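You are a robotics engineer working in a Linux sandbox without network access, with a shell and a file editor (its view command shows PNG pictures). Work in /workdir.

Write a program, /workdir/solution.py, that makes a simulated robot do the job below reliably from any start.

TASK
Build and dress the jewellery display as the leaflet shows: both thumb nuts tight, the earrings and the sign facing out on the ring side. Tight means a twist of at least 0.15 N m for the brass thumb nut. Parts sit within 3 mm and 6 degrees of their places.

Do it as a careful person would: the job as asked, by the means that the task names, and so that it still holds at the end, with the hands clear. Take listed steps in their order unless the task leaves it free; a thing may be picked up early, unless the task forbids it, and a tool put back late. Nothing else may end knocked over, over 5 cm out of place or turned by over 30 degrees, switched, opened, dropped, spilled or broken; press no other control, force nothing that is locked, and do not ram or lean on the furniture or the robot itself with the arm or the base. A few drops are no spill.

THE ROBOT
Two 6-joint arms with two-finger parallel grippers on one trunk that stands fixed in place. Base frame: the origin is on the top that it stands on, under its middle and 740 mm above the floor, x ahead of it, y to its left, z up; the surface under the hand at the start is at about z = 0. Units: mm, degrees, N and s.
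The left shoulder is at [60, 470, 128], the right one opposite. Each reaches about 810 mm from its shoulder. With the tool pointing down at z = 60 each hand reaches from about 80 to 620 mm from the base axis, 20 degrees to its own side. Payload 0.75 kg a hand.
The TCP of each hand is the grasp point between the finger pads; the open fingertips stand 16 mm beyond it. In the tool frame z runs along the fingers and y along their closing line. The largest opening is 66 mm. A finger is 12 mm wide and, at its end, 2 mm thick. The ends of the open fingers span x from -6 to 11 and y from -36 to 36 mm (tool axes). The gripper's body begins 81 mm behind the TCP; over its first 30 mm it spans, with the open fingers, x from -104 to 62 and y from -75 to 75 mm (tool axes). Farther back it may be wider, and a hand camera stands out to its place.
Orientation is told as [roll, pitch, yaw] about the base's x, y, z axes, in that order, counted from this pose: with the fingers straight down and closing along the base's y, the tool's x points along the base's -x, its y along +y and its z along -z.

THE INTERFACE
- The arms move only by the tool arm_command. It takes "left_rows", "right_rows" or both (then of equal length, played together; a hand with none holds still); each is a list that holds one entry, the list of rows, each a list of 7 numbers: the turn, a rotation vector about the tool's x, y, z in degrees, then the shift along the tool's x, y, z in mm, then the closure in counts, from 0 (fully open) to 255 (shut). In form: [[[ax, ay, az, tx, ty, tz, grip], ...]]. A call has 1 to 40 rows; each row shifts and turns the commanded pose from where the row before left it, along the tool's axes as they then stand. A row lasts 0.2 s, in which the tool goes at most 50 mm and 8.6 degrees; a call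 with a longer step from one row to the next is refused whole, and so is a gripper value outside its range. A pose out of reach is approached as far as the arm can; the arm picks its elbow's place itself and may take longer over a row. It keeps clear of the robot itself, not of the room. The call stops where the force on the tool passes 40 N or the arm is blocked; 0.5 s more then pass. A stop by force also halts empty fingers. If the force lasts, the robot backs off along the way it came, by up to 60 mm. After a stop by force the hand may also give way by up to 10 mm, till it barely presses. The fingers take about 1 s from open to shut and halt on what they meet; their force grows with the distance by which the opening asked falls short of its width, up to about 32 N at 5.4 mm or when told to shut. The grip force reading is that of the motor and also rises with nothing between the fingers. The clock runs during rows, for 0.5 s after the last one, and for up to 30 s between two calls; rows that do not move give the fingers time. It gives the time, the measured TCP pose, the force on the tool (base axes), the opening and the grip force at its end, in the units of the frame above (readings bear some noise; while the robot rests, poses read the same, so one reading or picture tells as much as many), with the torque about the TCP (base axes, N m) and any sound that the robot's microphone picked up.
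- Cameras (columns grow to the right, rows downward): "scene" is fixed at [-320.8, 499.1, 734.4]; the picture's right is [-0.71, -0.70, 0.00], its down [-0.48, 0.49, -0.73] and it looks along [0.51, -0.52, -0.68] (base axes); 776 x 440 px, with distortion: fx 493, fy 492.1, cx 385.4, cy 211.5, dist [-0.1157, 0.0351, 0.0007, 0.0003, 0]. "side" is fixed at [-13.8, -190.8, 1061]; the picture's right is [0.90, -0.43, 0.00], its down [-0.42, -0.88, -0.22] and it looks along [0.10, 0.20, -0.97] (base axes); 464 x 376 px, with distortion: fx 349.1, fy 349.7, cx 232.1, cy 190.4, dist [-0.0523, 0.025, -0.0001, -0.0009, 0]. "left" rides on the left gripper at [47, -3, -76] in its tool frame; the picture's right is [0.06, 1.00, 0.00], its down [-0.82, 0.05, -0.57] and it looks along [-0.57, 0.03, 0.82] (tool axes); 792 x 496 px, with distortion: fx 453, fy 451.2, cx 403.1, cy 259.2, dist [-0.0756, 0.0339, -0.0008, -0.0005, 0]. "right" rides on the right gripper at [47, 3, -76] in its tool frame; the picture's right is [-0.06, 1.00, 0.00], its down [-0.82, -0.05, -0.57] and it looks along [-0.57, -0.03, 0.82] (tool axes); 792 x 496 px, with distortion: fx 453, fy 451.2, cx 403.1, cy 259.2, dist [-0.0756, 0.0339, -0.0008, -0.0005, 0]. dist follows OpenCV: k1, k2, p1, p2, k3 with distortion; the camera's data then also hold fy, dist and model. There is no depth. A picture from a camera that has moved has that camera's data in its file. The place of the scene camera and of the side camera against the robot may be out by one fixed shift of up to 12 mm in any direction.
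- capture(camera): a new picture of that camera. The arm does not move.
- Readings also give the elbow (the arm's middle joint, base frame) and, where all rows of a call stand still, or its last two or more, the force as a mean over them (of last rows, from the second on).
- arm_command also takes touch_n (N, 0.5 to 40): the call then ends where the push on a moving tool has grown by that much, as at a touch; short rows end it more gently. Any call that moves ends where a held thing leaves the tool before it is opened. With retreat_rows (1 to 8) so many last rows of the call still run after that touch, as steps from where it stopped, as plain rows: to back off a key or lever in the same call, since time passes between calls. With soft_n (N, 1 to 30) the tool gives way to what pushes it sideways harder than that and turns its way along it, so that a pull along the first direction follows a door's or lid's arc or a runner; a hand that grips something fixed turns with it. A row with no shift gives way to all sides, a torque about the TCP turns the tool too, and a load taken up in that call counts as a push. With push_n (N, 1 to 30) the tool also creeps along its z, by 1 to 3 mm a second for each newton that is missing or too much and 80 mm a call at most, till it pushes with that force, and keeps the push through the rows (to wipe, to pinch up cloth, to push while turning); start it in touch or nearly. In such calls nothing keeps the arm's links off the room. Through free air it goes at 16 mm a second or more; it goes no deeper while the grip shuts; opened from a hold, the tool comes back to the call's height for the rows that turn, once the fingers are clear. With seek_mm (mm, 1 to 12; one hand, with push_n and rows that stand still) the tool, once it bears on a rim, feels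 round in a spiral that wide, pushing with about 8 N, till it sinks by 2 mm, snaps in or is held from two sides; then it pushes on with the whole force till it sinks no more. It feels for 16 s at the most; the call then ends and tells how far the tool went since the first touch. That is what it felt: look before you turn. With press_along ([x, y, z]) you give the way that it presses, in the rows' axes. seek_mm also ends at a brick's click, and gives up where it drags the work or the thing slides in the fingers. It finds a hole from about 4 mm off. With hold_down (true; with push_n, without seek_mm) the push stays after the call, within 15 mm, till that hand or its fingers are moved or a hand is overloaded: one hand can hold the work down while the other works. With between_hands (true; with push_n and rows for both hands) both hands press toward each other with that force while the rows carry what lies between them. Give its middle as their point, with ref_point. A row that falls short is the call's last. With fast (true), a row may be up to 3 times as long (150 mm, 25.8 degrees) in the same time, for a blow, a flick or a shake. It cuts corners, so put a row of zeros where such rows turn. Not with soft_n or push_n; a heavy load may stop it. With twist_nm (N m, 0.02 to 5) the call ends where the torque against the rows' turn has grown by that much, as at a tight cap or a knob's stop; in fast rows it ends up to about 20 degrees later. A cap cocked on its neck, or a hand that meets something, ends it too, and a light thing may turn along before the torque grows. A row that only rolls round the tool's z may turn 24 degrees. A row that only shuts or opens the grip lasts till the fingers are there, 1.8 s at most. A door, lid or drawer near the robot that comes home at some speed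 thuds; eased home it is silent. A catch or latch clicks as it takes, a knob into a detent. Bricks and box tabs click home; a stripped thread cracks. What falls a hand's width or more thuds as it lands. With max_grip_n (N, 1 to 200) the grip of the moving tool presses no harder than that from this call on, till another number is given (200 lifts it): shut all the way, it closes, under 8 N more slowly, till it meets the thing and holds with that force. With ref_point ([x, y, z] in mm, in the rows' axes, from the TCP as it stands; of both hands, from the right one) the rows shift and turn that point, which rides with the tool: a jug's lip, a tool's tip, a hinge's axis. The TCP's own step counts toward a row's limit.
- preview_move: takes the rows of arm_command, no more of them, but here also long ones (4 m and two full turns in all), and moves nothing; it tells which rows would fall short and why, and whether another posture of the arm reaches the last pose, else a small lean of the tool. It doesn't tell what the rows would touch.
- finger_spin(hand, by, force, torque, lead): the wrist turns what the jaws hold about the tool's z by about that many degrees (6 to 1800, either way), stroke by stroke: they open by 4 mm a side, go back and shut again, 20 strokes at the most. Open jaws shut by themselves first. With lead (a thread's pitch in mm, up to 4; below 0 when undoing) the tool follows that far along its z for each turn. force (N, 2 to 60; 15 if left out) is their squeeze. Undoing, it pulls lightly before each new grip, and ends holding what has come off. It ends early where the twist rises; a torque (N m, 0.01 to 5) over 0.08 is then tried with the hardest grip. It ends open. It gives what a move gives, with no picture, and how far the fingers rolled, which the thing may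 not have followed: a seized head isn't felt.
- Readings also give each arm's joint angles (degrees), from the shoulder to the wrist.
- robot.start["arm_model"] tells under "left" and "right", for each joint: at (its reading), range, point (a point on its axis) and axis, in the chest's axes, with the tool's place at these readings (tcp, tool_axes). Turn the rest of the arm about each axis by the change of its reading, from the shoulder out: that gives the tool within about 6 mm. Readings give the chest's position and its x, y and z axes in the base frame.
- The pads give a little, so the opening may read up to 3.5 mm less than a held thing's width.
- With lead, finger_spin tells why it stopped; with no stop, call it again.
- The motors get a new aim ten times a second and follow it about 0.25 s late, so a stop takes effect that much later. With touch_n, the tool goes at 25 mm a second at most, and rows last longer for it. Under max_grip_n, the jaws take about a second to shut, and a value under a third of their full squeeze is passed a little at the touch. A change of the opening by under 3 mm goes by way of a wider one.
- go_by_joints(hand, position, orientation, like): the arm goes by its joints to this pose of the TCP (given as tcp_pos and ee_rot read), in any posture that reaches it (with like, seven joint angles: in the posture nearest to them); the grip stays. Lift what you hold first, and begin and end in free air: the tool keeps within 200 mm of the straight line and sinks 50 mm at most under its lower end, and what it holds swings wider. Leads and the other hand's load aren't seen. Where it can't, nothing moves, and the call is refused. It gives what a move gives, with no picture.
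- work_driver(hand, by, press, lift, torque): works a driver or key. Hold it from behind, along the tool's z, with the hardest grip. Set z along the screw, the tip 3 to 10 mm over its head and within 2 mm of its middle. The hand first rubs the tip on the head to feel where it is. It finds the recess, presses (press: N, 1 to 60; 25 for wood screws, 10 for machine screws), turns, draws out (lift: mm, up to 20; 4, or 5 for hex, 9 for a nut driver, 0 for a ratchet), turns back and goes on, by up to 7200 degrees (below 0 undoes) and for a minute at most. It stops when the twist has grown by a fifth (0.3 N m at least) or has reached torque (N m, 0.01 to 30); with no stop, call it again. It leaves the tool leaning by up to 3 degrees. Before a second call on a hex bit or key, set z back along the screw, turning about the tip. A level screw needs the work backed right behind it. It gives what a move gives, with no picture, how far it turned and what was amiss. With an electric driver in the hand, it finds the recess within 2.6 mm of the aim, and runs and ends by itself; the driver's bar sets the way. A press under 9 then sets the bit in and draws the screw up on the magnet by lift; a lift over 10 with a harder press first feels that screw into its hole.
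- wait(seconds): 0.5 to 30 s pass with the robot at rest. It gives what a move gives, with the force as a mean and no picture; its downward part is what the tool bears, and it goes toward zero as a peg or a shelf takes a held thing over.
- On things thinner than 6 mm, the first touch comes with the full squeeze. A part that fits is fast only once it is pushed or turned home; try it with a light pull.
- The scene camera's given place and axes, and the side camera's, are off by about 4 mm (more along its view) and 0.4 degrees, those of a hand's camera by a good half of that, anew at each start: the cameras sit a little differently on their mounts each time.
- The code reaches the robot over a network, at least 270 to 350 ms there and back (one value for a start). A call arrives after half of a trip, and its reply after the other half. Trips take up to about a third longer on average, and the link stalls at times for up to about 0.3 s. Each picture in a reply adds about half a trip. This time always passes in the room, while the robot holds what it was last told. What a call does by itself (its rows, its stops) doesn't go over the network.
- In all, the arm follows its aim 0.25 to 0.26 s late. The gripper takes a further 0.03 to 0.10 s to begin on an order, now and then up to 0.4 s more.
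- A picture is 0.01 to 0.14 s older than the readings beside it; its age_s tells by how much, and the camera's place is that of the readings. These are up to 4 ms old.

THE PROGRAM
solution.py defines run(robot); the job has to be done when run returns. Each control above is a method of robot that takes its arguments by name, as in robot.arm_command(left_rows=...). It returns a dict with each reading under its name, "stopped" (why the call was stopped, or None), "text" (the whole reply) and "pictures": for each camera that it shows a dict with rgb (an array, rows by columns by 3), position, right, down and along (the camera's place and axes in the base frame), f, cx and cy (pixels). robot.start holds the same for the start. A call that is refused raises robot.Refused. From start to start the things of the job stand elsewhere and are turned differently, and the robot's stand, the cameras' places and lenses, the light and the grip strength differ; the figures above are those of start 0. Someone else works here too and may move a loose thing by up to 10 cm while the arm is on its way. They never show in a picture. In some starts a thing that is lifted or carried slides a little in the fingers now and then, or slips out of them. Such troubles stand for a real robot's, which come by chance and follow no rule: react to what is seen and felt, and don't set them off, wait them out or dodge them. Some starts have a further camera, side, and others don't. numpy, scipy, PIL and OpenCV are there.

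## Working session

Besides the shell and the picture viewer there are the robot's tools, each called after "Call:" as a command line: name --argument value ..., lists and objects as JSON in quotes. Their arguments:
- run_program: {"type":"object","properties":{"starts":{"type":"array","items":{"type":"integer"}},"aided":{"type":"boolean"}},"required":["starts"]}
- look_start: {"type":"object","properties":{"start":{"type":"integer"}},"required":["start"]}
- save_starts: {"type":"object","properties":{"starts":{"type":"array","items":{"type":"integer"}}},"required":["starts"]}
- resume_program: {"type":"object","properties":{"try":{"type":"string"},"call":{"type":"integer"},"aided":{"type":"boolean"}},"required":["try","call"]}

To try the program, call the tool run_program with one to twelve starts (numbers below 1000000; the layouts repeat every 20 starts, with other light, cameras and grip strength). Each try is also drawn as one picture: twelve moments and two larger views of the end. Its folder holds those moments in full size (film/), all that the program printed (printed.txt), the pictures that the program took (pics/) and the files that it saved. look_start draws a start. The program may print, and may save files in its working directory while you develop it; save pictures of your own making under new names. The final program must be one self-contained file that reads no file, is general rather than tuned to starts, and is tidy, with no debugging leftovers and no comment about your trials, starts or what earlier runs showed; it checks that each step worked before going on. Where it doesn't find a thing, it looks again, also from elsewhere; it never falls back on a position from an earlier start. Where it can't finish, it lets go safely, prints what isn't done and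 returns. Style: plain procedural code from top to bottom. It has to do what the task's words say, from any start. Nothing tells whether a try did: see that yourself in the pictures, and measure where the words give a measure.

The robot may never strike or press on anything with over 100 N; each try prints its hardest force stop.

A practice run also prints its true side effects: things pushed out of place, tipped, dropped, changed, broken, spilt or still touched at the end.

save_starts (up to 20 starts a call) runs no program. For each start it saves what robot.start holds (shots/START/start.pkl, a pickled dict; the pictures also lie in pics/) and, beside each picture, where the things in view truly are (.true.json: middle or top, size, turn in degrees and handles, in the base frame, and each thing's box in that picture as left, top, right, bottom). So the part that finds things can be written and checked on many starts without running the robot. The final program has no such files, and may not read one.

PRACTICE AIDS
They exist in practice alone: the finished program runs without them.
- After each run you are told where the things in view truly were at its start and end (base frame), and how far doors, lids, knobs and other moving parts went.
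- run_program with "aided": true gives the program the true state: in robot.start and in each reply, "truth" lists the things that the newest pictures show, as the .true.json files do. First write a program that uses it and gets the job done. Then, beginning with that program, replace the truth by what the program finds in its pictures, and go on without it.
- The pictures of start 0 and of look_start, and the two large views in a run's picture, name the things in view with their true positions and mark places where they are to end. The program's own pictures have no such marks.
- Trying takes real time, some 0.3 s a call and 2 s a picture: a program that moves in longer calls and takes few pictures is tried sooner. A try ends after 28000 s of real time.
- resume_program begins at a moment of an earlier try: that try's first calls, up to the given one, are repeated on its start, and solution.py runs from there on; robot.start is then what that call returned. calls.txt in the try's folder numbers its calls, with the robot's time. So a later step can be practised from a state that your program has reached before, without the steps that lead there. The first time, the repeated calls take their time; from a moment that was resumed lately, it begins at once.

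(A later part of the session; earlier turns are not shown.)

Call:
run_program --starts '[3024,3025,3026,3027,3028,3029,3030,3031,3032,3033,3034,3035]'

```text
start 3024: the program ran to its end; ended at 2189 s after 986 calls; force stops 0; side effects: none; picture: runs/047_start3024/film.png
truly, at the start (base frame, mm): display base middle [387.0, -59.0, 13.0], turned -90.0 degrees; square post middle [499.0, 187.0, 60.0], turned -94.0 degrees; square post middle [390.0, -288.0, 60.0], turned -104.0 degrees; slotted shelf middle [220.0, -98.0, 8.0], turned 90.0 degrees; ring cone middle [486.0, 64.0, 27.0], turned -112.0 degrees; jade ring middle [213.0, 86.0, 5.0], turned 18.0 degrees; ring cone middle [368.0, 374.0, 27.0], turned -165.0 degrees; amber ring middle [132.0, 268.0, 5.0], turned 20.0 degrees; ring cone middle [147.0, -6.0, 27.0], turned 30.0 degrees; amethyst ring middle [433.0, 191.0, 5.0], turned -79.0 degrees; turquoise earring card middle [241.0, -374.0, 41.0], turned -105.0 degrees; carnelian earring card middle [331.0, -309.0, 41.0], turned -105.0 degrees; lapis earring card middle [263.0, -291.0, 41.0], turned -105.0 degrees; small sign middle [308.0, -391.0, 31.0], turned -105.0 degrees; brass thumb nut middle [429.0, 137.0, 8.0], turned 9.0 degrees; brass thumb nut middle [286.0, -144.0, 8.0], turned 128.0 degrees
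truly, at the end (base frame, mm): display base middle [387.0, -59.0, 13.0], turned -90.0 degrees; square post middle [424.0, 53.0, 70.0], turned 178.0 degrees; square post middle [423.0, -171.0, 70.0], turned 180.0 degrees; slotted shelf middle [424.0, -59.0, 113.0], turned -90.0 degrees; ring cone middle [354.0, -69.0, 46.0], turned 155.0 degrees; jade ring middle [353.0, 41.0, 36.0], turned 166.0 degrees; ring cone middle [354.0, 41.0, 46.0], turned -77.0 degrees; amber ring middle [354.0, -15.0, 36.0], turned -135.0 degrees; ring cone middle [354.0, -14.0, 46.0], turned 1.0 degrees; amethyst ring middle [354.0, -70.0, 36.0], turned -109.0 degrees; turquoise earring card middle [233.0, -371.0, 41.0], turned -105.0 degrees; carnelian earring card middle [323.0, -307.0, 41.0], turned -105.0 degrees; lapis earring card middle [255.0, -289.0, 41.0], turned -105.0 degrees; small sign middle [351.0, -141.0, 39.0], turned -90.0 degrees; brass thumb nut middle [424.0, 53.0, 129.0], turned 25.0 degrees; brass thumb nut middle [374.0, -141.0, 39.0], turned 39.0 degrees
Trying again: the nut has slipped out of the fingers
Trying again: the nut isn't where it was expected
Trying again: the nut isn't where it was expected
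Trying again: the nut isn't where it was expected
Trying again: the nut isn't where it was expected
Trying again: the nut isn't where it was expected
Giving up: the nut isn't where it was expected
Not done: tightening the nuts, earring cards, straightening the cards

start 3025: the program ran to its end; ended at 1658 s after 769 calls; force stops 0; side effects: none; picture: runs/047_start3025/film.png
truly, at the start (base frame, mm): display base middle [380.0, 30.0, 13.0], turned -97.0 degrees; square post middle [446.0, 247.0, 60.0], turned -120.0 degrees; square post middle [418.0, -159.0, 60.0], turned -94.0 degrees; slotted shelf middle [240.0, 20.0, 8.0], turned -86.0 degrees; ring cone middle [175.0, 229.0, 27.0], turned -163.0 degrees; jade ring middle [375.0, 229.0, 5.0], turned -46.0 degrees; ring cone middle [442.0, 325.0, 27.0], turned -27.0 degrees; amber ring middle [288.0, 323.0, 5.0], turned 14.0 degrees; ring cone middle [253.0, 192.0, 27.0], turned -8.0 degrees; amethyst ring middle [265.0, 243.0, 5.0], turned 121.0 degrees; turquoise earring card middle [299.0, -377.0, 41.0], turned -85.0 degrees; carnelian earring card middle [362.0, -287.0, 41.0], turned -85.0 degrees; lapis earring card middle [292.0, -293.0, 41.0], turned -85.0 degrees; small sign middle [368.0, -371.0, 31.0], turned -85.0 degrees; brass thumb nut middle [150.0, 25.0, 8.0], turned -126.0 degrees; brass thumb nut middle [549.0, -249.0, 8.0], turned -108.0 degrees
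truly, at the end (base frame, mm): display base middle [378.0, 26.0, 13.0], turned -98.0 degrees; square post middle [430.0, 132.0, 70.0], turned -100.0 degrees; square post middle [397.0, -90.0, 70.0], turned -101.0 degrees; slotted shelf middle [414.0, 21.0, 113.0], turned -99.0 degrees; ring cone middle [343.0, 22.0, 46.0], turned -71.0 degrees; jade ring middle [360.0, 130.0, 36.0], turned 158.0 degrees; ring cone middle [351.0, 76.0, 46.0], turned 172.0 degrees; amber ring middle [350.0, 75.0, 36.0], turned -57.0 degrees; ring cone middle [359.0, 130.0, 46.0], turned -107.0 degrees; amethyst ring middle [344.0, 22.0, 36.0], turned -113.0 degrees; turquoise earring card middle [419.0, 78.0, 144.0], turned -99.0 degrees; carnelian earring card middle [410.0, 22.0, 144.0], turned -99.0 degrees; lapis earring card middle [402.0, -33.0, 144.0], turned -99.0 degrees; small sign middle [332.0, -50.0, 39.0], turned -98.0 degrees; brass thumb nut middle [430.0, 132.0, 129.0], turned -107.0 degrees; brass thumb nut middle [397.0, -90.0, 129.0], turned -88.0 degrees
The display is built and dressed.

start 3026: the program ran to its end; ended at 1624 s after 774 calls; force stops 0; side effects: none; picture: runs/047_start3026/film.png
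truly, at the start (base frame, mm): display base middle [415.0, 10.0, 13.0], turned -90.0 degrees; square post middle [423.0, 235.0, 60.0], turned -99.0 degrees; square post middle [458.0, -241.0, 60.0], turned -64.0 degrees; slotted shelf middle [268.0, -32.0, 8.0], turned 92.0 degrees; ring cone middle [129.0, 220.0, 27.0], turned 116.0 degrees; jade ring middle [291.0, 145.0, 5.0], turned 113.0 degrees; ring cone middle [494.0, 315.0, 27.0], turned -100.0 degrees; amber ring middle [475.0, 240.0, 5.0], turned 6.0 degrees; ring cone middle [341.0, 187.0, 27.0], turned 179.0 degrees; amethyst ring middle [308.0, 232.0, 5.0], turned 120.0 degrees; turquoise earring card middle [261.0, -302.0, 41.0], turned -92.0 degrees; carnelian earring card middle [335.0, -221.0, 41.0], turned -92.0 degrees; lapis earring card middle [265.0, -218.0, 41.0], turned -92.0 degrees; small sign middle [330.0, -305.0, 31.0], turned -92.0 degrees; brass thumb nut middle [317.0, 303.0, 8.0], turned -96.0 degrees; brass thumb nut middle [404.0, -307.0, 8.0], turned 101.0 degrees
truly, at the end (base frame, mm): display base middle [411.0, 7.0, 13.0], turned -92.0 degrees; square post middle [452.0, 117.0, 70.0], turned -94.0 degrees; square post middle [443.0, -107.0, 70.0], turned -94.0 degrees; slotted shelf middle [447.0, 6.0, 113.0], turned 88.0 degrees; ring cone middle [377.0, -2.0, 46.0], turned -36.0 degrees; jade ring middle [382.0, 108.0, 36.0], turned 153.0 degrees; ring cone middle [381.0, 108.0, 46.0], turned -15.0 degrees; amber ring middle [380.0, 52.0, 36.0], turned 50.0 degrees; ring cone middle [379.0, 53.0, 46.0], turned 10.0 degrees; amethyst ring middle [378.0, -3.0, 36.0], turned -44.0 degrees; turquoise earring card middle [447.0, 63.0, 144.0], turned -92.0 degrees;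 carnelian earring card middle [444.0, 6.0, 144.0], turned -92.0 degrees; lapis earring card middle [442.0, -49.0, 144.0], turned -92.0 degrees; small sign middle [374.0, -74.0, 39.0], turned -92.0 degrees; brass thumb nut middle [452.0, 117.0, 129.0], turned 7.0 degrees; brass thumb nut middle [443.0, -107.0, 129.0], turned -20.0 degrees
The display is built and dressed.

start 3027: the program ran to its end; ended at 1710 s after 792 calls; force stops 0; side effects: none; picture: runs/047_start3027/film.png
truly, at the start (base frame, mm): display base middle [392.0, 23.0, 13.0], turned -95.0 degrees; square post middle [392.0, 261.0, 60.0], turned -84.0 degrees; square post middle [449.0, -217.0, 60.0], turned -70.0 degrees; slotted shelf middle [186.0, 69.0, 8.0], turned -104.0 degrees; ring cone middle [279.0, 452.0, 27.0], turned -156.0 degrees; jade ring middle [333.0, 232.0, 5.0], turned 0.0 degrees; ring cone middle [288.0, 190.0, 27.0], turned -92.0 degrees; amber ring middle [61.0, 185.0, 5.0], turned 53.0 degrees; ring cone middle [227.0, 273.0, 27.0], turned -96.0 degrees; amethyst ring middle [136.0, 259.0, 5.0], turned 42.0 degrees; turquoise earring card middle [257.0, -333.0, 41.0], turned -88.0 degrees; carnelian earring card middle [323.0, -246.0, 41.0], turned -88.0 degrees; lapis earring card middle [253.0, -249.0, 41.0], turned -88.0 degrees; small sign middle [326.0, -331.0, 31.0], turned -88.0 degrees; brass thumb nut middle [400.0, 198.0, 8.0], turned -121.0 degrees; brass thumb nut middle [387.0, -268.0, 8.0], turned 74.0 degrees
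truly, at the end (base frame, mm): display base middle [389.0, 20.0, 13.0], turned -96.0 degrees; square post middle [437.0, 128.0, 70.0], turned -8.0 degrees; square post middle [412.0, -95.0, 70.0], turned -8.0 degrees; slotted shelf middle [425.0, 16.0, 113.0], turned 84.0 degrees; ring cone middle [354.0, 14.0, 46.0], turned -105.0 degrees; jade ring middle [367.0, 123.0, 36.0], turned 8.0 degrees; ring cone middle [367.0, 123.0, 46.0], turned 110.0 degrees; amber ring middle [360.0, 67.0, 36.0], turned 36.0 degrees; ring cone middle [360.0, 68.0, 46.0], turned 89.0 degrees; amethyst ring middle [354.0, 13.0, 36.0], turned 178.0 degrees; turquoise earring card middle [428.0, 73.0, 144.0], turned -96.0 degrees; carnelian earring card middle [422.0, 17.0, 144.0], turned -96.0 degrees; lapis earring card middle [415.0, -39.0, 144.0], turned -96.0 degrees; small sign middle [346.0, -57.0, 39.0], turned -96.0 degrees; brass thumb nut middle [437.0, 128.0, 129.0], turned 51.0 degrees; brass thumb nut middle [412.0, -95.0, 129.0], turned -64.0 degrees
The display is built and dressed.

start 3028: the program ran to its end; ended at 2066 s after 953 calls; force stops 0; side effects: none; picture: runs/047_start3028/film.png
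truly, at the start (base frame, mm): display base middle [354.0, -11.0, 13.0], turned -86.0 degrees; square post middle [448.0, 220.0, 60.0], turned -100.0 degrees; square post middle [436.0, -194.0, 60.0], turned -59.0 degrees; slotted shelf middle [239.0, -24.0, 8.0], turned 90.0 degrees; ring cone middle [151.0, 192.0, 27.0], turned 39.0 degrees; jade ring middle [178.0, -10.0, 5.0], turned 9.0 degrees; ring cone middle [313.0, 238.0, 27.0], turned -35.0 degrees; amber ring middle [513.0, 310.0, 5.0], turned -65.0 degrees; ring cone middle [427.0, 168.0, 27.0], turned 28.0 degrees; amethyst ring middle [221.0, 279.0, 5.0], turned 168.0 degrees; turquoise earring card middle [271.0, -329.0, 41.0], turned -61.0 degrees; carnelian earring card middle [291.0, -221.0, 41.0], turned -61.0 degrees; lapis earring card middle [230.0, -255.0, 41.0], turned -61.0 degrees; small sign middle [332.0, -295.0, 31.0], turned -61.0 degrees; brass thumb nut middle [134.0, 57.0, 8.0], turned 88.0 degrees; brass thumb nut middle [459.0, 51.0, 8.0], turned -139.0 degrees
truly, at the end (base frame, mm): display base middle [351.0, -14.0, 13.0], turned -88.0 degrees; square post middle [383.0, 100.0, 70.0], turned -180.0 degrees; square post middle [392.0, -124.0, 70.0], turned -90.0 degrees; slotted shelf middle [388.0, -12.0, 113.0], turned 92.0 degrees; ring cone middle [316.0, 30.0, 46.0], turned 156.0 degrees; jade ring middle [314.0, 84.0, 36.0], turned -90.0 degrees; ring cone middle [313.0, 84.0, 46.0], turned 73.0 degrees; amber ring middle [315.0, 29.0, 36.0], turned 107.0 degrees; ring cone middle [318.0, -25.0, 46.0], turned -145.0 degrees; amethyst ring middle [319.0, -26.0, 36.0], turned -102.0 degrees; turquoise earring card middle [381.0, 44.0, 144.0], turned -88.0 degrees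; carnelian earring card middle [384.0, -11.0, 144.0], turned -88.0 degrees; lapis earring card middle [386.0, -68.0, 144.0], turned -88.0 degrees; small sign middle [321.0, -96.0, 39.0], turned -88.0 degrees; brass thumb nut middle [383.0, 100.0, 129.0], turned 0.0 degrees; brass thumb nut middle [392.0, -124.0, 129.0], turned -28.0 degrees
Trying again: the shelf isn't where it was expected
Trying again: the shelf has slipped out of the fingers
The display is built and dressed.

start 3029: the program ran to its end; ended at 2367 s after 1076 calls; force stops 0; side effects: none; picture: runs/047_start3029/film.png
truly, at the start (base frame, mm): display base middle [415.0, -33.0, 13.0], turned -91.0 degrees; square post middle [479.0, 171.0, 60.0], turned -63.0 degrees; square post middle [363.0, -260.0, 60.0], turned -71.0 degrees; slotted shelf middle [164.0, -235.0, 8.0], turned -175.0 degrees; ring cone middle [251.0, -44.0, 27.0], turned 61.0 degrees; jade ring middle [256.0, -141.0, 5.0], turned 136.0 degrees; ring cone middle [111.0, 244.0, 27.0], turned -157.0 degrees; amber ring middle [323.0, 193.0, 5.0], turned 68.0 degrees; ring cone middle [314.0, 256.0, 27.0], turned 52.0 degrees; amethyst ring middle [357.0, 376.0, 5.0], turned -143.0 degrees; turquoise earring card middle [343.0, -434.0, 41.0], turned -88.0 degrees; carnelian earring card middle [411.0, -347.0, 41.0], turned -88.0 degrees; lapis earring card middle [341.0, -349.0, 41.0], turned -88.0 degrees; small sign middle [413.0, -431.0, 31.0], turned -88.0 degrees; brass thumb nut middle [294.0, 78.0, 8.0], turned -105.0 degrees; brass thumb nut middle [510.0, 54.0, 8.0], turned -79.0 degrees
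truly, at the end (base frame, mm): display base middle [414.0, -34.0, 13.0], turned -92.0 degrees; square post middle [453.0, 77.0, 70.0], turned -4.0 degrees; square post middle [446.0, -147.0, 70.0], turned 176.0 degrees; slotted shelf middle [450.0, -35.0, 113.0], turned 88.0 degrees; ring cone middle [382.0, 12.0, 46.0], turned 133.0 degrees; jade ring middle [384.0, 66.0, 36.0], turned 104.0 degrees; ring cone middle [380.0, -44.0, 46.0], turned 11.0 degrees; amber ring middle [381.0, 11.0, 36.0], turned 136.0 degrees; ring cone middle [383.0, 66.0, 46.0], turned -95.0 degrees; amethyst ring middle [380.0, -43.0, 36.0], turned 10.0 degrees; turquoise earring card middle [449.0, 22.0, 144.0], turned -92.0 degrees; carnelian earring card middle [447.0, -35.0, 144.0], turned -92.0 degrees; lapis earring card middle [445.0, -90.0, 144.0], turned -92.0 degrees; small sign middle [377.0, -114.0, 39.0], turned -92.0 degrees; brass thumb nut middle [446.0, -147.0, 129.0], turned -93.0 degrees; brass thumb nut middle [453.0, 77.0, 129.0], turned -139.0 degrees
Trying again: the lapis keeps leaning
The display is built and dressed.

start 3030: the program ran to its end; ended at 1877 s after 880 calls; force stops 0; side effects: none; picture: runs/047_start3030/film.png
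truly, at the start (base frame, mm): display base middle [439.0, -47.0, 13.0], turned -93.0 degrees; square post middle [447.0, 185.0, 60.0], turned -77.0 degrees; square post middle [363.0, -223.0, 60.0], turned -54.0 degrees; slotted shelf middle [160.0, -140.0, 8.0], turned -109.0 degrees; ring cone middle [210.0, 195.0, 27.0], turned -133.0 degrees; jade ring middle [261.0, 163.0, 5.0], turned -54.0 degrees; ring cone middle [341.0, 256.0, 27.0], turned 3.0 degrees; amber ring middle [395.0, 203.0, 5.0], turned 31.0 degrees; ring cone middle [334.0, 106.0, 27.0], turned -107.0 degrees; amethyst ring middle [218.0, 84.0, 5.0], turned -179.0 degrees; turquoise earring card middle [320.0, -455.0, 41.0], turned -76.0 degrees; carnelian earring card middle [366.0, -355.0, 41.0], turned -76.0 degrees; lapis earring card middle [298.0, -373.0, 41.0], turned -76.0 degrees; small sign middle [387.0, -438.0, 31.0], turned -76.0 degrees; brass thumb nut middle [438.0, 332.0, 8.0], turned 153.0 degrees; brass thumb nut middle [300.0, -248.0, 8.0], turned -87.0 degrees
truly, at the end (base frame, mm): display base middle [424.0, -28.0, 13.0], turned -91.0 degrees; square post middle [462.0, 83.0, 70.0], turned -93.0 degrees; square post middle [458.0, -141.0, 70.0], turned 177.0 degrees; slotted shelf middle [460.0, -28.0, 113.0], turned 89.0 degrees; ring cone middle [390.0, -38.0, 46.0], turned -29.0 degrees; jade ring middle [392.0, 72.0, 36.0], turned 159.0 degrees; ring cone middle [392.0, 72.0, 46.0], turned -177.0 degrees; amber ring middle [392.0, 18.0, 36.0], turned -93.0 degrees; ring cone middle [391.0, 17.0, 46.0], turned 140.0 degrees; amethyst ring middle [391.0, -38.0, 36.0], turned 180.0 degrees; turquoise earring card middle [457.0, 28.0, 144.0], turned -91.0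 degrees; carnelian earring card middle [456.0, -28.0, 144.0], turned -91.0 degrees; lapis earring card middle [456.0, -84.0, 144.0], turned -91.0 degrees; small sign middle [389.0, -110.0, 39.0], turned -91.0 degrees; brass thumb nut middle [462.0, 83.0, 129.0], turned 11.0 degrees; brass thumb nut middle [458.0, -141.0, 129.0], turned 120.0 degrees
The display is built and dressed.

start 3031: the program ran to its end; ended at 1790 s after 831 calls; force stops 0; side effects: none; picture: runs/047_start3031/film.png
truly, at the start (base frame, mm): display base middle [406.0, -1.0, 13.0], turned 107.0 degrees; square post middle [427.0, 181.0, 60.0], turned -73.0 degrees; square post middle [429.0, -197.0, 60.0], turned -129.0 degrees; slotted shelf middle [222.0, -44.0, 8.0], turned 103.0 degrees; ring cone middle [332.0, 376.0, 27.0], turned 29.0 degrees; jade ring middle [307.0, 455.0, 5.0], turned -138.0 degrees; ring cone middle [209.0, 124.0, 27.0], turned -140.0 degrees; amber ring middle [262.0, 132.0, 5.0], turned 12.0 degrees; ring cone middle [141.0, 107.0, 27.0], turned -73.0 degrees; amethyst ring middle [480.0, 201.0, 5.0], turned -146.0 degrees; turquoise earring card middle [194.0, -346.0, 41.0], turned -86.0 degrees; carnelian earring card middle [258.0, -256.0, 41.0], turned -86.0 degrees; lapis earring card middle [188.0, -261.0, 41.0], turned -86.0 degrees; small sign middle [263.0, -341.0, 31.0], turned -86.0 degrees; brass thumb nut middle [376.0, 297.0, 8.0], turned 101.0 degrees; brass thumb nut middle [360.0, -269.0, 8.0], turned -60.0 degrees
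truly, at the end (base frame, mm): display base middle [403.0, 1.0, 13.0], turned 106.0 degrees; square post middle [338.0, 99.0, 70.0], turned -76.0 degrees; square post middle [400.0, -117.0, 70.0], turned -166.0 degrees; slotted shelf middle [368.0, -9.0, 113.0], turned -74.0 degrees; ring cone middle [449.0, -33.0, 46.0], turned 87.0 degrees; jade ring middle [465.0, -85.0, 36.0], turned -134.0 degrees; ring cone middle [434.0, 20.0, 46.0], turned -80.0 degrees; amber ring middle [449.0, -34.0, 36.0], turned -93.0 degrees; ring cone middle [464.0, -86.0, 46.0], turned -89.0 degrees; amethyst ring middle [433.0, 19.0, 36.0], turned -90.0 degrees; turquoise earring card middle [387.0, -62.0, 144.0], turned 106.0 degrees; carnelian earring card middle [371.0, -8.0, 144.0], turned 106.0 degrees; lapis earring card middle [356.0, 46.0, 144.0], turned 106.0 degrees; small sign middle [414.0, 89.0, 39.0], turned 106.0 degrees; brass thumb nut middle [338.0, 99.0, 129.0], turned -78.0 degrees; brass thumb nut middle [400.0, -117.0, 129.0], turned -176.0 degrees
The display is built and dressed.

start 3032: the program ran to its end; ended at 2076 s after 984 calls; force stops 0; side effects: none; picture: runs/047_start3032/film.png
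truly, at the start (base frame, mm): display base middle [389.0, -27.0, 13.0], turned -90.0 degrees; square post middle [483.0, 130.0, 60.0], turned -69.0 degrees; square post middle [452.0, -232.0, 60.0], turned -77.0 degrees; slotted shelf middle [170.0, 23.0, 8.0], turned 114.0 degrees; ring cone middle [488.0, 25.0, 27.0], turned 11.0 degrees; jade ring middle [242.0, 217.0, 5.0], turned -43.0 degrees; ring cone middle [445.0, 243.0, 27.0], turned -155.0 degrees; amber ring middle [379.0, 244.0, 5.0], turned 14.0 degrees; ring cone middle [326.0, 200.0, 27.0], turned 85.0 degrees; amethyst ring middle [188.0, 291.0, 5.0], turned 140.0 degrees; turquoise earring card middle [404.0, -423.0, 41.0], turned -100.0 degrees; carnelian earring card middle [487.0, -351.0, 41.0], turned -100.0 degrees; lapis earring card middle [418.0, -339.0, 41.0], turned -100.0 degrees; small sign middle [472.0, -435.0, 31.0], turned -100.0 degrees; brass thumb nut middle [437.0, 192.0, 8.0], turned -140.0 degrees; leaflet middle [641.0, -43.0, 133.0], turned -90.0 degrees
truly, at the end (base frame, mm): display base middle [385.0, -30.0, 13.0], turned -91.0 degrees; square post middle [424.0, 81.0, 70.0], turned -93.0 degrees; square post middle [419.0, -143.0, 70.0], turned -93.0 degrees; slotted shelf middle [422.0, -31.0, 113.0], turned 89.0 degrees; ring cone middle [351.0, -40.0, 46.0], turned -75.0 degrees; jade ring middle [354.0, 69.0, 36.0], turned 77.0 degrees; ring cone middle [354.0, 70.0, 46.0], turned -170.0 degrees; amber ring middle [353.0, 14.0, 36.0], turned 74.0 degrees; ring cone middle [353.0, 15.0, 46.0], turned 147.0 degrees; amethyst ring middle [351.0, -40.0, 36.0], turned -25.0 degrees; turquoise earring card middle [420.0, 26.0, 144.0], turned -91.0 degrees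; carnelian earring card middle [418.0, -30.0, 144.0], turned -91.0 degrees; lapis earring card middle [417.0, -86.0, 144.0], turned -91.0 degrees; small sign middle [350.0, -111.0, 39.0], turned -91.0 degrees; brass thumb nut middle [424.0, 81.0, 129.0], turned -155.0 degrees; brass thumb nut middle [419.0, -143.0, 129.0], turned 127.0 degrees
Trying again: the turquoise doesn't go into its place
The display is built and dressed.

start 3033: the program ran to its end; ended at 1953 s after 906 calls; force stops 0; side effects: none; picture: runs/047_start3033/film.png
truly, at the start (base frame, mm): display base middle [394.0, -61.0, 13.0], turned -86.0 degrees; square post middle [422.0, 180.0, 60.0], turned -100.0 degrees; square post middle [477.0, -269.0, 60.0], turned -92.0 degrees; slotted shelf middle [160.0, -29.0, 8.0], turned 126.0 degrees; ring cone middle [496.0, 139.0, 27.0], turned -83.0 degrees; jade ring middle [149.0, 265.0, 5.0], turned 7.0 degrees; ring cone middle [380.0, 133.0, 27.0], turned -36.0 degrees; amber ring middle [279.0, 197.0, 5.0], turned -13.0 degrees; ring cone middle [326.0, 114.0, 27.0], turned 80.0 degrees; amethyst ring middle [386.0, 282.0, 5.0], turned 93.0 degrees; turquoise earring card middle [354.0, -349.0, 41.0], turned -95.0 degrees; carnelian earring card middle [432.0, -271.0, 41.0], turned -95.0 degrees; lapis earring card middle [362.0, -265.0, 41.0], turned -95.0 degrees; small sign middle [423.0, -356.0, 31.0], turned -95.0 degrees; brass thumb nut middle [314.0, 317.0, 8.0], turned -38.0 degrees; brass thumb nut middle [162.0, -320.0, 8.0], turned 25.0 degrees
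truly, at the end (base frame, mm): display base middle [394.0, -63.0, 13.0], turned -86.0 degrees; square post middle [421.0, 51.0, 70.0], turned -87.0 degrees; square post middle [438.0, -173.0, 70.0], turned -88.0 degrees; slotted shelf middle [430.0, -60.0, 113.0], turned 94.0 degrees; ring cone middle [356.0, -22.0, 46.0], turned 177.0 degrees; jade ring middle [354.0, 33.0, 36.0], turned 112.0 degrees; ring cone middle [361.0, -76.0, 46.0], turned -152.0 degrees; amber ring middle [356.0, -23.0, 36.0], turned 67.0 degrees; ring cone middle [353.0, 33.0, 46.0], turned 157.0 degrees; amethyst ring middle [361.0, -77.0, 36.0], turned 139.0 degrees; turquoise earring card middle [422.0, -4.0, 144.0], turned -86.0 degrees; carnelian earring card middle [427.0, -61.0, 144.0], turned -86.0 degrees; lapis earring card middle [431.0, -116.0, 144.0], turned -86.0 degrees; small sign middle [366.0, -148.0, 39.0], turned -86.0 degrees; brass thumb nut middle [421.0, 51.0, 129.0], turned 65.0 degrees; brass thumb nut middle [438.0, -173.0, 129.0], turned -138.0 degrees
Trying again: the jade isn't where it was expected
The display is built and dressed.

start 3034: the program ran to its end; ended at 2076 s after 954 calls; force stops 0; side effects: none; picture: runs/047_start3034/film.png
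truly, at the start (base frame, mm): display base middle [294.0, 54.0, 13.0], turned -91.0 degrees; square post middle [349.0, 258.0, 60.0], turned -57.0 degrees; square post middle [393.0, -206.0, 60.0], turned -96.0 degrees; slotted shelf middle [190.0, -15.0, 8.0], turned -91.0 degrees; ring cone middle [85.0, -41.0, 27.0], turned -5.0 degrees; jade ring middle [273.0, 343.0, 5.0], turned -57.0 degrees; ring cone middle [178.0, 154.0, 27.0], turned 92.0 degrees; amber ring middle [428.0, 284.0, 5.0], turned 124.0 degrees; ring cone middle [203.0, 378.0, 27.0], turned -69.0 degrees; amethyst ring middle [103.0, 284.0, 5.0], turned -37.0 degrees; turquoise earring card middle [191.0, -365.0, 41.0], turned -61.0 degrees; carnelian earring card middle [212.0, -257.0, 41.0], turned -61.0 degrees; lapis earring card middle [151.0, -290.0, 41.0], turned -61.0 degrees; small sign middle [252.0, -332.0, 31.0], turned -61.0 degrees; brass thumb nut middle [202.0, 285.0, 8.0], turned -65.0 degrees; brass thumb nut middle [494.0, -272.0, 8.0], turned 35.0 degrees
truly, at the end (base frame, mm): display base middle [293.0, 52.0, 13.0], turned -91.0 degrees; square post middle [332.0, 163.0, 70.0], turned 87.0 degrees; square post middle [326.0, -61.0, 70.0], turned -3.0 degrees; slotted shelf middle [329.0, 51.0, 113.0], turned -91.0 degrees; ring cone middle [259.0, 43.0, 46.0], turned -85.0 degrees; jade ring middle [262.0, 152.0, 36.0], turned 25.0 degrees; ring cone middle [262.0, 152.0, 46.0], turned 76.0 degrees; amber ring middle [260.0, 97.0, 36.0], turned -40.0 degrees; ring cone middle [260.0, 97.0, 46.0], turned -158.0 degrees; amethyst ring middle [260.0, 43.0, 36.0], turned -82.0 degrees; turquoise earring card middle [328.0, 107.0, 144.0], turned -91.0 degrees;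 carnelian earring card middle [326.0, 51.0, 144.0], turned -91.0 degrees; lapis earring card middle [325.0, -5.0, 144.0], turned -91.0 degrees; small sign middle [257.0, -29.0, 39.0], turned -91.0 degrees; brass thumb nut middle [332.0, 163.0, 129.0], turned -114.0 degrees; brass thumb nut middle [326.0, -61.0, 129.0], turned 1.0 degrees
Trying again: the left camera doesn't find the base
Trying again: out of reach
Trying again: out of reach
Trying again: out of reach
The display is built and dressed.

start 3035: the program ran to its end; ended at 1931 s after 857 calls; force stops 0; side effects: none; picture: runs/047_start3035/film.png
truly, at the start (base frame, mm): display base middle [405.0, -25.0, 13.0], turned -91.0 degrees; square post middle [404.0, 139.0, 60.0], turned -99.0 degrees; square post middle [361.0, -250.0, 60.0], turned -117.0 degrees; slotted shelf middle [301.0, 25.0, 8.0], turned 88.0 degrees; ring cone middle [371.0, 224.0, 27.0], turned -173.0 degrees; jade ring middle [482.0, 169.0, 5.0], turned -73.0 degrees; ring cone middle [262.0, 301.0, 27.0], turned 103.0 degrees; amber ring middle [181.0, 125.0, 5.0], turned 114.0 degrees; ring cone middle [238.0, 246.0, 27.0], turned -98.0 degrees; amethyst ring middle [499.0, -107.0, 5.0], turned -84.0 degrees; turquoise earring card middle [175.0, -282.0, 41.0], turned -105.0 degrees; carnelian earring card middle [265.0, -217.0, 41.0], turned -105.0 degrees; lapis earring card middle [197.0, -199.0, 41.0], turned -105.0 degrees; small sign middle [243.0, -299.0, 31.0], turned -105.0 degrees; brass thumb nut middle [305.0, 215.0, 8.0], turned 53.0 degrees; card stock block middle [218.0, -254.0, 9.0], turned -105.0 degrees
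truly, at the end (base frame, mm): display base middle [402.0, -27.0, 13.0], turned -93.0 degrees; square post middle [443.0, 83.0, 70.0], turned -5.0 degrees; square post middle [433.0, -141.0, 70.0], turned -95.0 degrees; slotted shelf middle [438.0, -29.0, 113.0], turned 87.0 degrees; ring cone middle [373.0, 74.0, 46.0], turned -24.0 degrees; jade ring middle [374.0, 73.0, 36.0], turned 125.0 degrees; ring cone middle [368.0, -35.0, 46.0], turned 176.0 degrees; amber ring middle [372.0, 19.0, 36.0], turned -21.0 degrees; ring cone middle [371.0, 19.0, 46.0], turned 97.0 degrees; amethyst ring middle [368.0, -34.0, 36.0], turned -13.0 degrees; turquoise earring card middle [437.0, 27.0, 144.0], turned -93.0 degrees; carnelian earring card middle [435.0, -29.0, 144.0], turned -93.0 degrees; lapis earring card middle [432.0, -84.0, 144.0], turned -93.0 degrees; small sign middle [365.0, -108.0, 39.0], turned -93.0 degrees; brass thumb nut middle [443.0, 83.0, 129.0], turned -172.0 degrees; brass thumb nut middle [433.0, -141.0, 129.0], turned 116.0 degrees
The display is built and dressed.
```

```bash
cd /workdir; ls runs/047_start3024; ls runs/047_start3024/pics | wc -l; cat runs/047_start3024/printed.txt; cat dev/mt.py
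```

```text
calls.txt
film
film.png
pics
printed.txt
solution.py
708
Trying again: the nut has slipped out of the fingers
Trying again: the nut isn't where it was expected
Trying again: the nut isn't where it was expected
Trying again: the nut isn't where it was expected
Trying again: the nut isn't where it was expected
Trying again: the nut isn't where it was expected
Giving up: the nut isn't where it was expected
Not done: tightening the nuts, earring cards, straightening the cards
# mt.py RUN t0 t1 [scale] [cols]: the pictures that a run took between two times
import sys,glob,os,cv2,numpy as np,json
run=glob.glob('/workdir/runs/'+sys.argv[1])[0];t0,t1=map(float,sys.argv[2:4]);k=float(sys.argv[4]) if len(sys.argv)>4 else .33;n=int(sys.argv[5]) if len(sys.argv)>5 else 6
C=[l.split() for l in open(run+'/calls.txt') if 'capture' in l]
F=sorted(glob.glob(run+'/pics/*.png'),key=lambda f:int(os.path.basename(f).split('_')[0]));F=F[len(F)-len(C):]
ims=[]
for c,f in zip(C,F):
    if t0<=float(c[1])<=t1:
        im=cv2.resize(cv2.imread(f),None,fx=k,fy=k,interpolation=cv2.INTER_AREA);cv2.putText(im,'%s c%s %s'%(os.path.basename(f)[:5],c[0],c[1]),(2,12),0,.42,(0,255,255));ims.append(im)
ims+=[ims[0]*0]*(-len(ims)%n)
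cv2.imwrite('/workdir/v/a.png',np.vstack([np.hstack(ims[i:i+n]) for i in range(0,len(ims),n)]));print(len(ims))
```

View /workdir/runs/047_start3024/film.png

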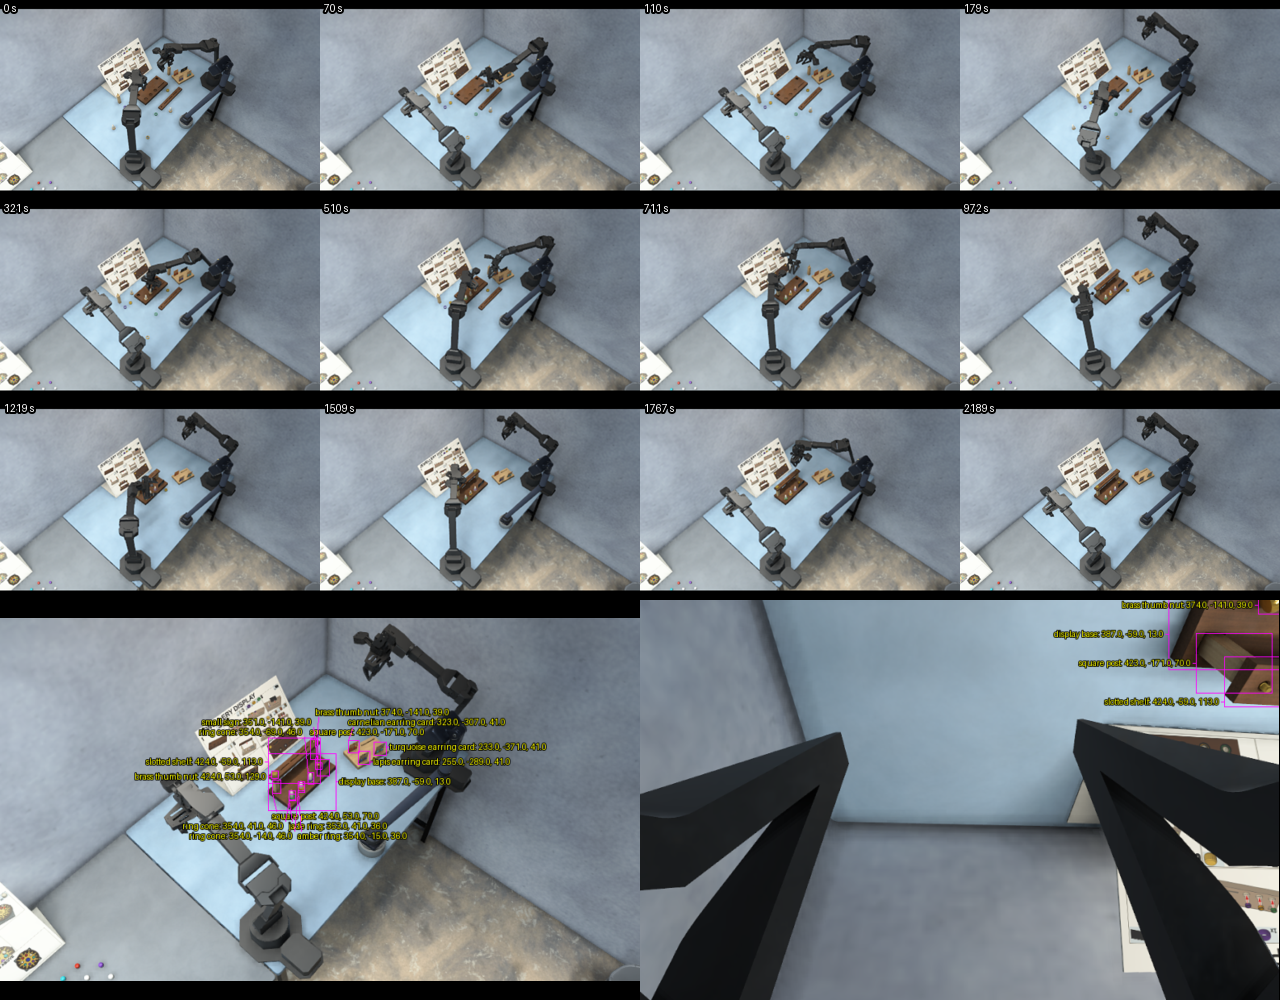

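```bash
cd /workdir; cat src/i_job.py
```

```text
# ---------------------------------------------------------------------------
# The job
# ---------------------------------------------------------------------------

def clear_hands():
    """Put back what is held, open the fingers and draw both hands away."""
    for hand in JOB.hands:
        if hand.held:
            put_back(hand)
        elif hand.closure > closure_for(10):
            set_fingers(hand, closure_for(hand.width + 24))
    for hand in sorted(JOB.hands, key=lambda one: -one.pose[2, 3]):
        stand_back(hand)
        set_fingers(hand, 0)


def persist(step, *arguments):
    """Do a step; when it goes wrong, clear the hands, see where everything is now and try it in another posture."""
    for hand in JOB.hands:
        hand.mishaps = []
    for attempt in range(6):
        try:
            if attempt:
                clear_hands()
                for hand in JOB.hands:
                    take_charge(hand)
                if JOB.base in JOB.things:
                    take_stock()
            return step(*arguments)
        except (Trouble, ValueError, JOB.robot.Refused) as trouble:     # a search with no result gives a ValueError
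            log("TROUBLE", trouble, traceback.format_exc() * (type(trouble) is not Trouble))
            snapshot("trouble")
            JOB.troubles += 1
            if attempt == 5 or JOB.troubles > 12:
                raise Trouble(str(trouble)) from trouble
            print("Trying again:", trouble)
            for hand in JOB.hands:
                hand.mishaps.append(hand.joints)


def occupant(seat):
    return next((thing for thing in JOB.things if thing.on is seat), None)


def fill_next(wanted):
    """Fill the first empty seat that the arms can reach. A part that sits askew in it is set in anew."""
    loose = [thing for thing in JOB.things if all(thing.on is not seat for _, seat in wanted)]
    empty = [(kind, seat) for kind, seat in wanted if not occupant(seat)]
    for kind, seat in empty:
        parts = [part for part in loose if part.kind == kind]
        askew = [part for part in parts if norm((world(part) - world(seat))[:3, 3]) < 20]
        if askew and kind == "nut":             # it would stay tipped between the pads; on the table it rights itself
            taking, leaving = move_aside(askew[0], stations(askew[0]))
            if taking.cost + leaving.cost < np.inf:
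                pick_up(askew[0], taking)
                set_down(askew[0], leaving)
        moves, part = min(((plan_moves(part, seat), part) for part in askew or parts), key=lambda p: cost_of(p[0]))
        if cost_of(moves) < np.inf:
            move_part(part, moves)
            snapshot("installed")
            return
        if kind == "shelf" and part.on is None:
            drag_clear(part)
    if empty:
        raise Trouble("no hand could bring the %s to its place" % empty[0][0])


def install(wanted):
    """Fill seats, each given as (kind of part, seat); give the parts set in."""
    while not all(occupant(seat) for _, seat in wanted):
        persist(fill_next, wanted)
    return [occupant(seat) for _, seat in wanted]


def fetch_out(part, wanted):
    """Move a part to an open spot if it would be harder to reach once the wanted ones stand in their seats."""
    present, now = JOB.things, ways_at(part, place_of(part))
    JOB.things = present + [make_thing("planned", kind, world(seat)) for kind, seat in wanted]
    later, spots = ways_at(part, place_of(part)), stations(part)
    JOB.things = present
    log("fetch", part.name, min(way.cost for way in later), min(way.cost for way in now))
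    if min(way.cost for way in later) > min(way.cost for way in now) + 4 and spots:
        moves = [move_aside(part, spots)]
        if cost_of(moves) < np.inf:
            move_part(part, moves)


def name_cards():
    """Look at the earrings in the rack, from one place after another, till it is clear which card is which."""
    cards = [thing for thing in JOB.things if thing.kind in CARDS]
    targets = [world(card)[:3, 3] + [0, 0, 26] for card in cards]
    views = [Record(hand=hand, joints=joints) for hand in JOB.hands for joints in
             viewpoints(hand, targets, (170, 320), (15, 65), 20000, [rest_posture(other_hand(hand))], 75)[:200]]
    for view in views:
        camera = imagined_picture(view.hand, view.joints)
        camera.screens += JOB.things
        view.shares = np.array([earrings_in_view(card, camera)[1].mean() for card in cards])
    pictures, shares = [], np.zeros(len(cards))
    for _ in range(5):
        view = views.pop(np.argmax([np.sqrt(shares + view.shares).sum() for view in views]))
        log("card view", view.hand.name, view.shares, view.joints, len(views))
        stand_back(other_hand(view.hand))
        travel(view.hand, view.joints)
        pictures += measure([view.hand], carriers(cards[0]))[0]
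        confirm(carriers(cards[0]), pictures[-1:])
        stones, shares = stones_of(cards, pictures), shares + view.shares
        if stones:
            for card, stone in zip(cards, stones):
                card.name, card.kind, card.shape = stone, stone, SHAPES[stone]
            return
    raise Trouble("the earring cards can't be told apart")


def straighten(cards):
    """Stand the cards upright in their slots, and see that they stay so and are in the leaflet's order."""
    leaning = cards
    for _ in range(4):
        for card in leaning:
            stand_upright(card)
        watch_with_both(cards[1])
        pictures, _ = measure(JOB.hands, cards + landmarks(cards[1].on))
        log("leans", *[lean(card.pose) for card in cards])
        confirm(cards, pictures)
        if stones_of(cards, pictures) not in (CARDS, None):
            raise Trouble("the earring cards aren't in the leaflet's order")
        leaning = [card for card in cards if lean(card.pose) > 3.5]
        if not leaning:
            return
    raise Trouble("the %s keeps leaning" % leaning[0].kind)


def build(undone):
    """Go through the leaflet's steps, striking each off the list when it is done."""
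    for hand in JOB.hands:
        take_charge(hand)
    base = JOB.base
    find_leaflet(first_pictures())
    JOB.things.append(JOB.leaflet)
    persist(calibrate, base)
    JOB.things.append(base)
    persist(take_stock)

    cones = install([("cone", make_seat(base, shift(*at, 19), 7)) for at in HOLES])
    undone.remove("cones")
    install([(stone, make_seat(cone, shift(z=12), 42)) for stone, cone in zip(RINGS, cones)])
    undone.remove("rings")
    install([("sign", make_seat(base, shift(*SIGN_SLOT, 16), 10))])
    undone.remove("sign")

    frame = [("post", make_seat(base, shift(*at, 10), 16)) for at in SOCKETS]
    frame.append(("shelf", make_seat(base, shift(0, SOCKETS[0][1], 10 + POST_BODY), 24)))
    for nut in [thing for thing in JOB.things if thing.kind == "nut"]:
        persist(fetch_out, nut, frame)
    for post in install(frame[:2]):
        persist(draw_near, post)
    posts = install(frame[:2])              # anew, should the pull have unseated one
    undone.remove("posts")
    shelf, = install(frame[2:])
    undone.remove("shelf")
    nuts = install([("nut", make_seat(post, shift(z=NUT_START), 2)) for post in posts])
    undone.remove("nuts")
    for nut in nuts:
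        persist(tighten, nut, [])
        snapshot("installed")
    undone.remove("tightening the nuts")

    persist(name_cards)
    slots = [make_seat(shelf, shift(x, 0, 6), 10) for x in CARD_SLOTS]
    for stone in CARDS:
        JOB.slots[stone] += slots
    cards = install(list(zip(CARDS, slots)))
    undone.remove("earring cards")
    persist(straighten, cards)
    undone.remove("straightening the cards")


def run(robot):
    set_up(robot)
    undone = ["cones", "rings", "sign", "posts", "shelf", "nuts", "tightening the nuts", "earring cards",
              "straightening the cards", "clearing the hands"]
    try:
        build(undone)
    except (Trouble, robot.Refused) as trouble:
        print("Giving up:", trouble)
    for _ in range(3):
        try:
            clear_hands()
            undone.remove("clearing the hands")
            break
        except (Trouble, ValueError, robot.Refused) as trouble:
            print("While clearing the hands:", trouble)
    print("Not done: " + ", ".join(undone) if undone else "The display is built and dressed.")
```

```bash
cd /workdir; grep -n "" runs/047_start3024/calls.txt | awk 'NR>=440 && NR<=530' | cut -c1-150; python3 dev/mt.py 047_start3024 1020 1200 .33 6
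```

```text
440:440 967.2 s arm_command
441:441 969.7 s arm_command
442:442 972.1 s arm_command
443:443 974.6 s arm_command
444:444 977.0 s arm_command
445:445 977.4 s capture
446:446 979.0 s arm_command
447:447 980.6 s arm_command
448:448 982.2 s arm_command
449:449 985.8 s arm_command
450:450 993.1 s arm_command
451:451 993.5 s capture
452:452 994.0 s capture
453:453 997.9 s arm_command
454:454 1000.3 s arm_command
455:455 1002.7 s arm_command
456:456 1005.2 s arm_command
457:457 1007.6 s arm_command
458:458 1007.9 s capture
459:459 1008.4 s capture
460:460 1012.2 s arm_command
461:461 1013.8 s arm_command
462:462 1015.2 s arm_command
463:463 1015.5 s capture
464:464 1016.0 s capture
465:465 1018.9 s arm_command
466:466 1021.0 s arm_command
467:467 1022.2 s arm_command
468:468 1022.5 s capture
469:469 1023.0 s capture
470:470 1029.0 s arm_command
471:471 1032.9 s arm_command
472:472 1033.2 s capture
473:473 1035.9 s arm_command
474:474 1037.5 s arm_command
475:475 1037.8 s capture
476:476 1039.5 s arm_command
477:477 1041.1 s arm_command
478:478 1042.7 s arm_command
479:479 1046.5 s arm_command
480:480 1048.0 s arm_command
481:481 1049.0 s arm_command
482:482 1052.8 s arm_command
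483:483 1054.9 s arm_command
484:484 1056.2 s go_by_joints
485:485 1057.4 s go_by_joints
486:486 1059.8 s arm_command
487:487 1062.7 s arm_command
488:488 1063.1 s capture
489:489 1065.3 s arm_command
490:490 1065.6 s capture
491:491 1069.7 s arm_command
492:492 1070.0 s capture
493:493 1072.6 s arm_command
494:494 1073.0 s capture
495:495 1076.0 s arm_command
496:496 1076.3 s capture
497:497 1080.4 s arm_command
498:498 1080.7 s capture
499:499 1084.4 s arm_command
500:500 1084.7 s capture
501:501 1088.5 s arm_command
502:502 1088.8 s capture
503:503 1091.6 s arm_command
504:504 1092.0 s capture
505:505 1097.2 s arm_command
506:506 1097.5 s capture
507:507 1102.5 s arm_command
508:508 1105.2 s arm_command
509:509 1105.5 s capture
510:510 1108.0 s arm_command
511:511 1108.3 s capture
512:512 1110.9 s arm_command
513:513 1111.2 s capture
514:514 1114.9 s arm_command
515:515 1115.2 s capture
516:516 1117.8 s arm_command
517:517 1118.2 s capture
518:518 1121.8 s arm_command
519:519 1122.1 s capture
520:520 1126.4 s arm_command
521:521 1126.7 s capture
522:522 1135.5 s arm_command
523:523 1135.9 s capture
524:524 1155.7 s arm_command
525:525 1156.0 s capture
526:526 1159.8 s arm_command
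527:527 1160.1 s capture
528:528 1164.1 s arm_command
529:529 1164.5 s capture
530:530 1167.5 s arm_command
36
```

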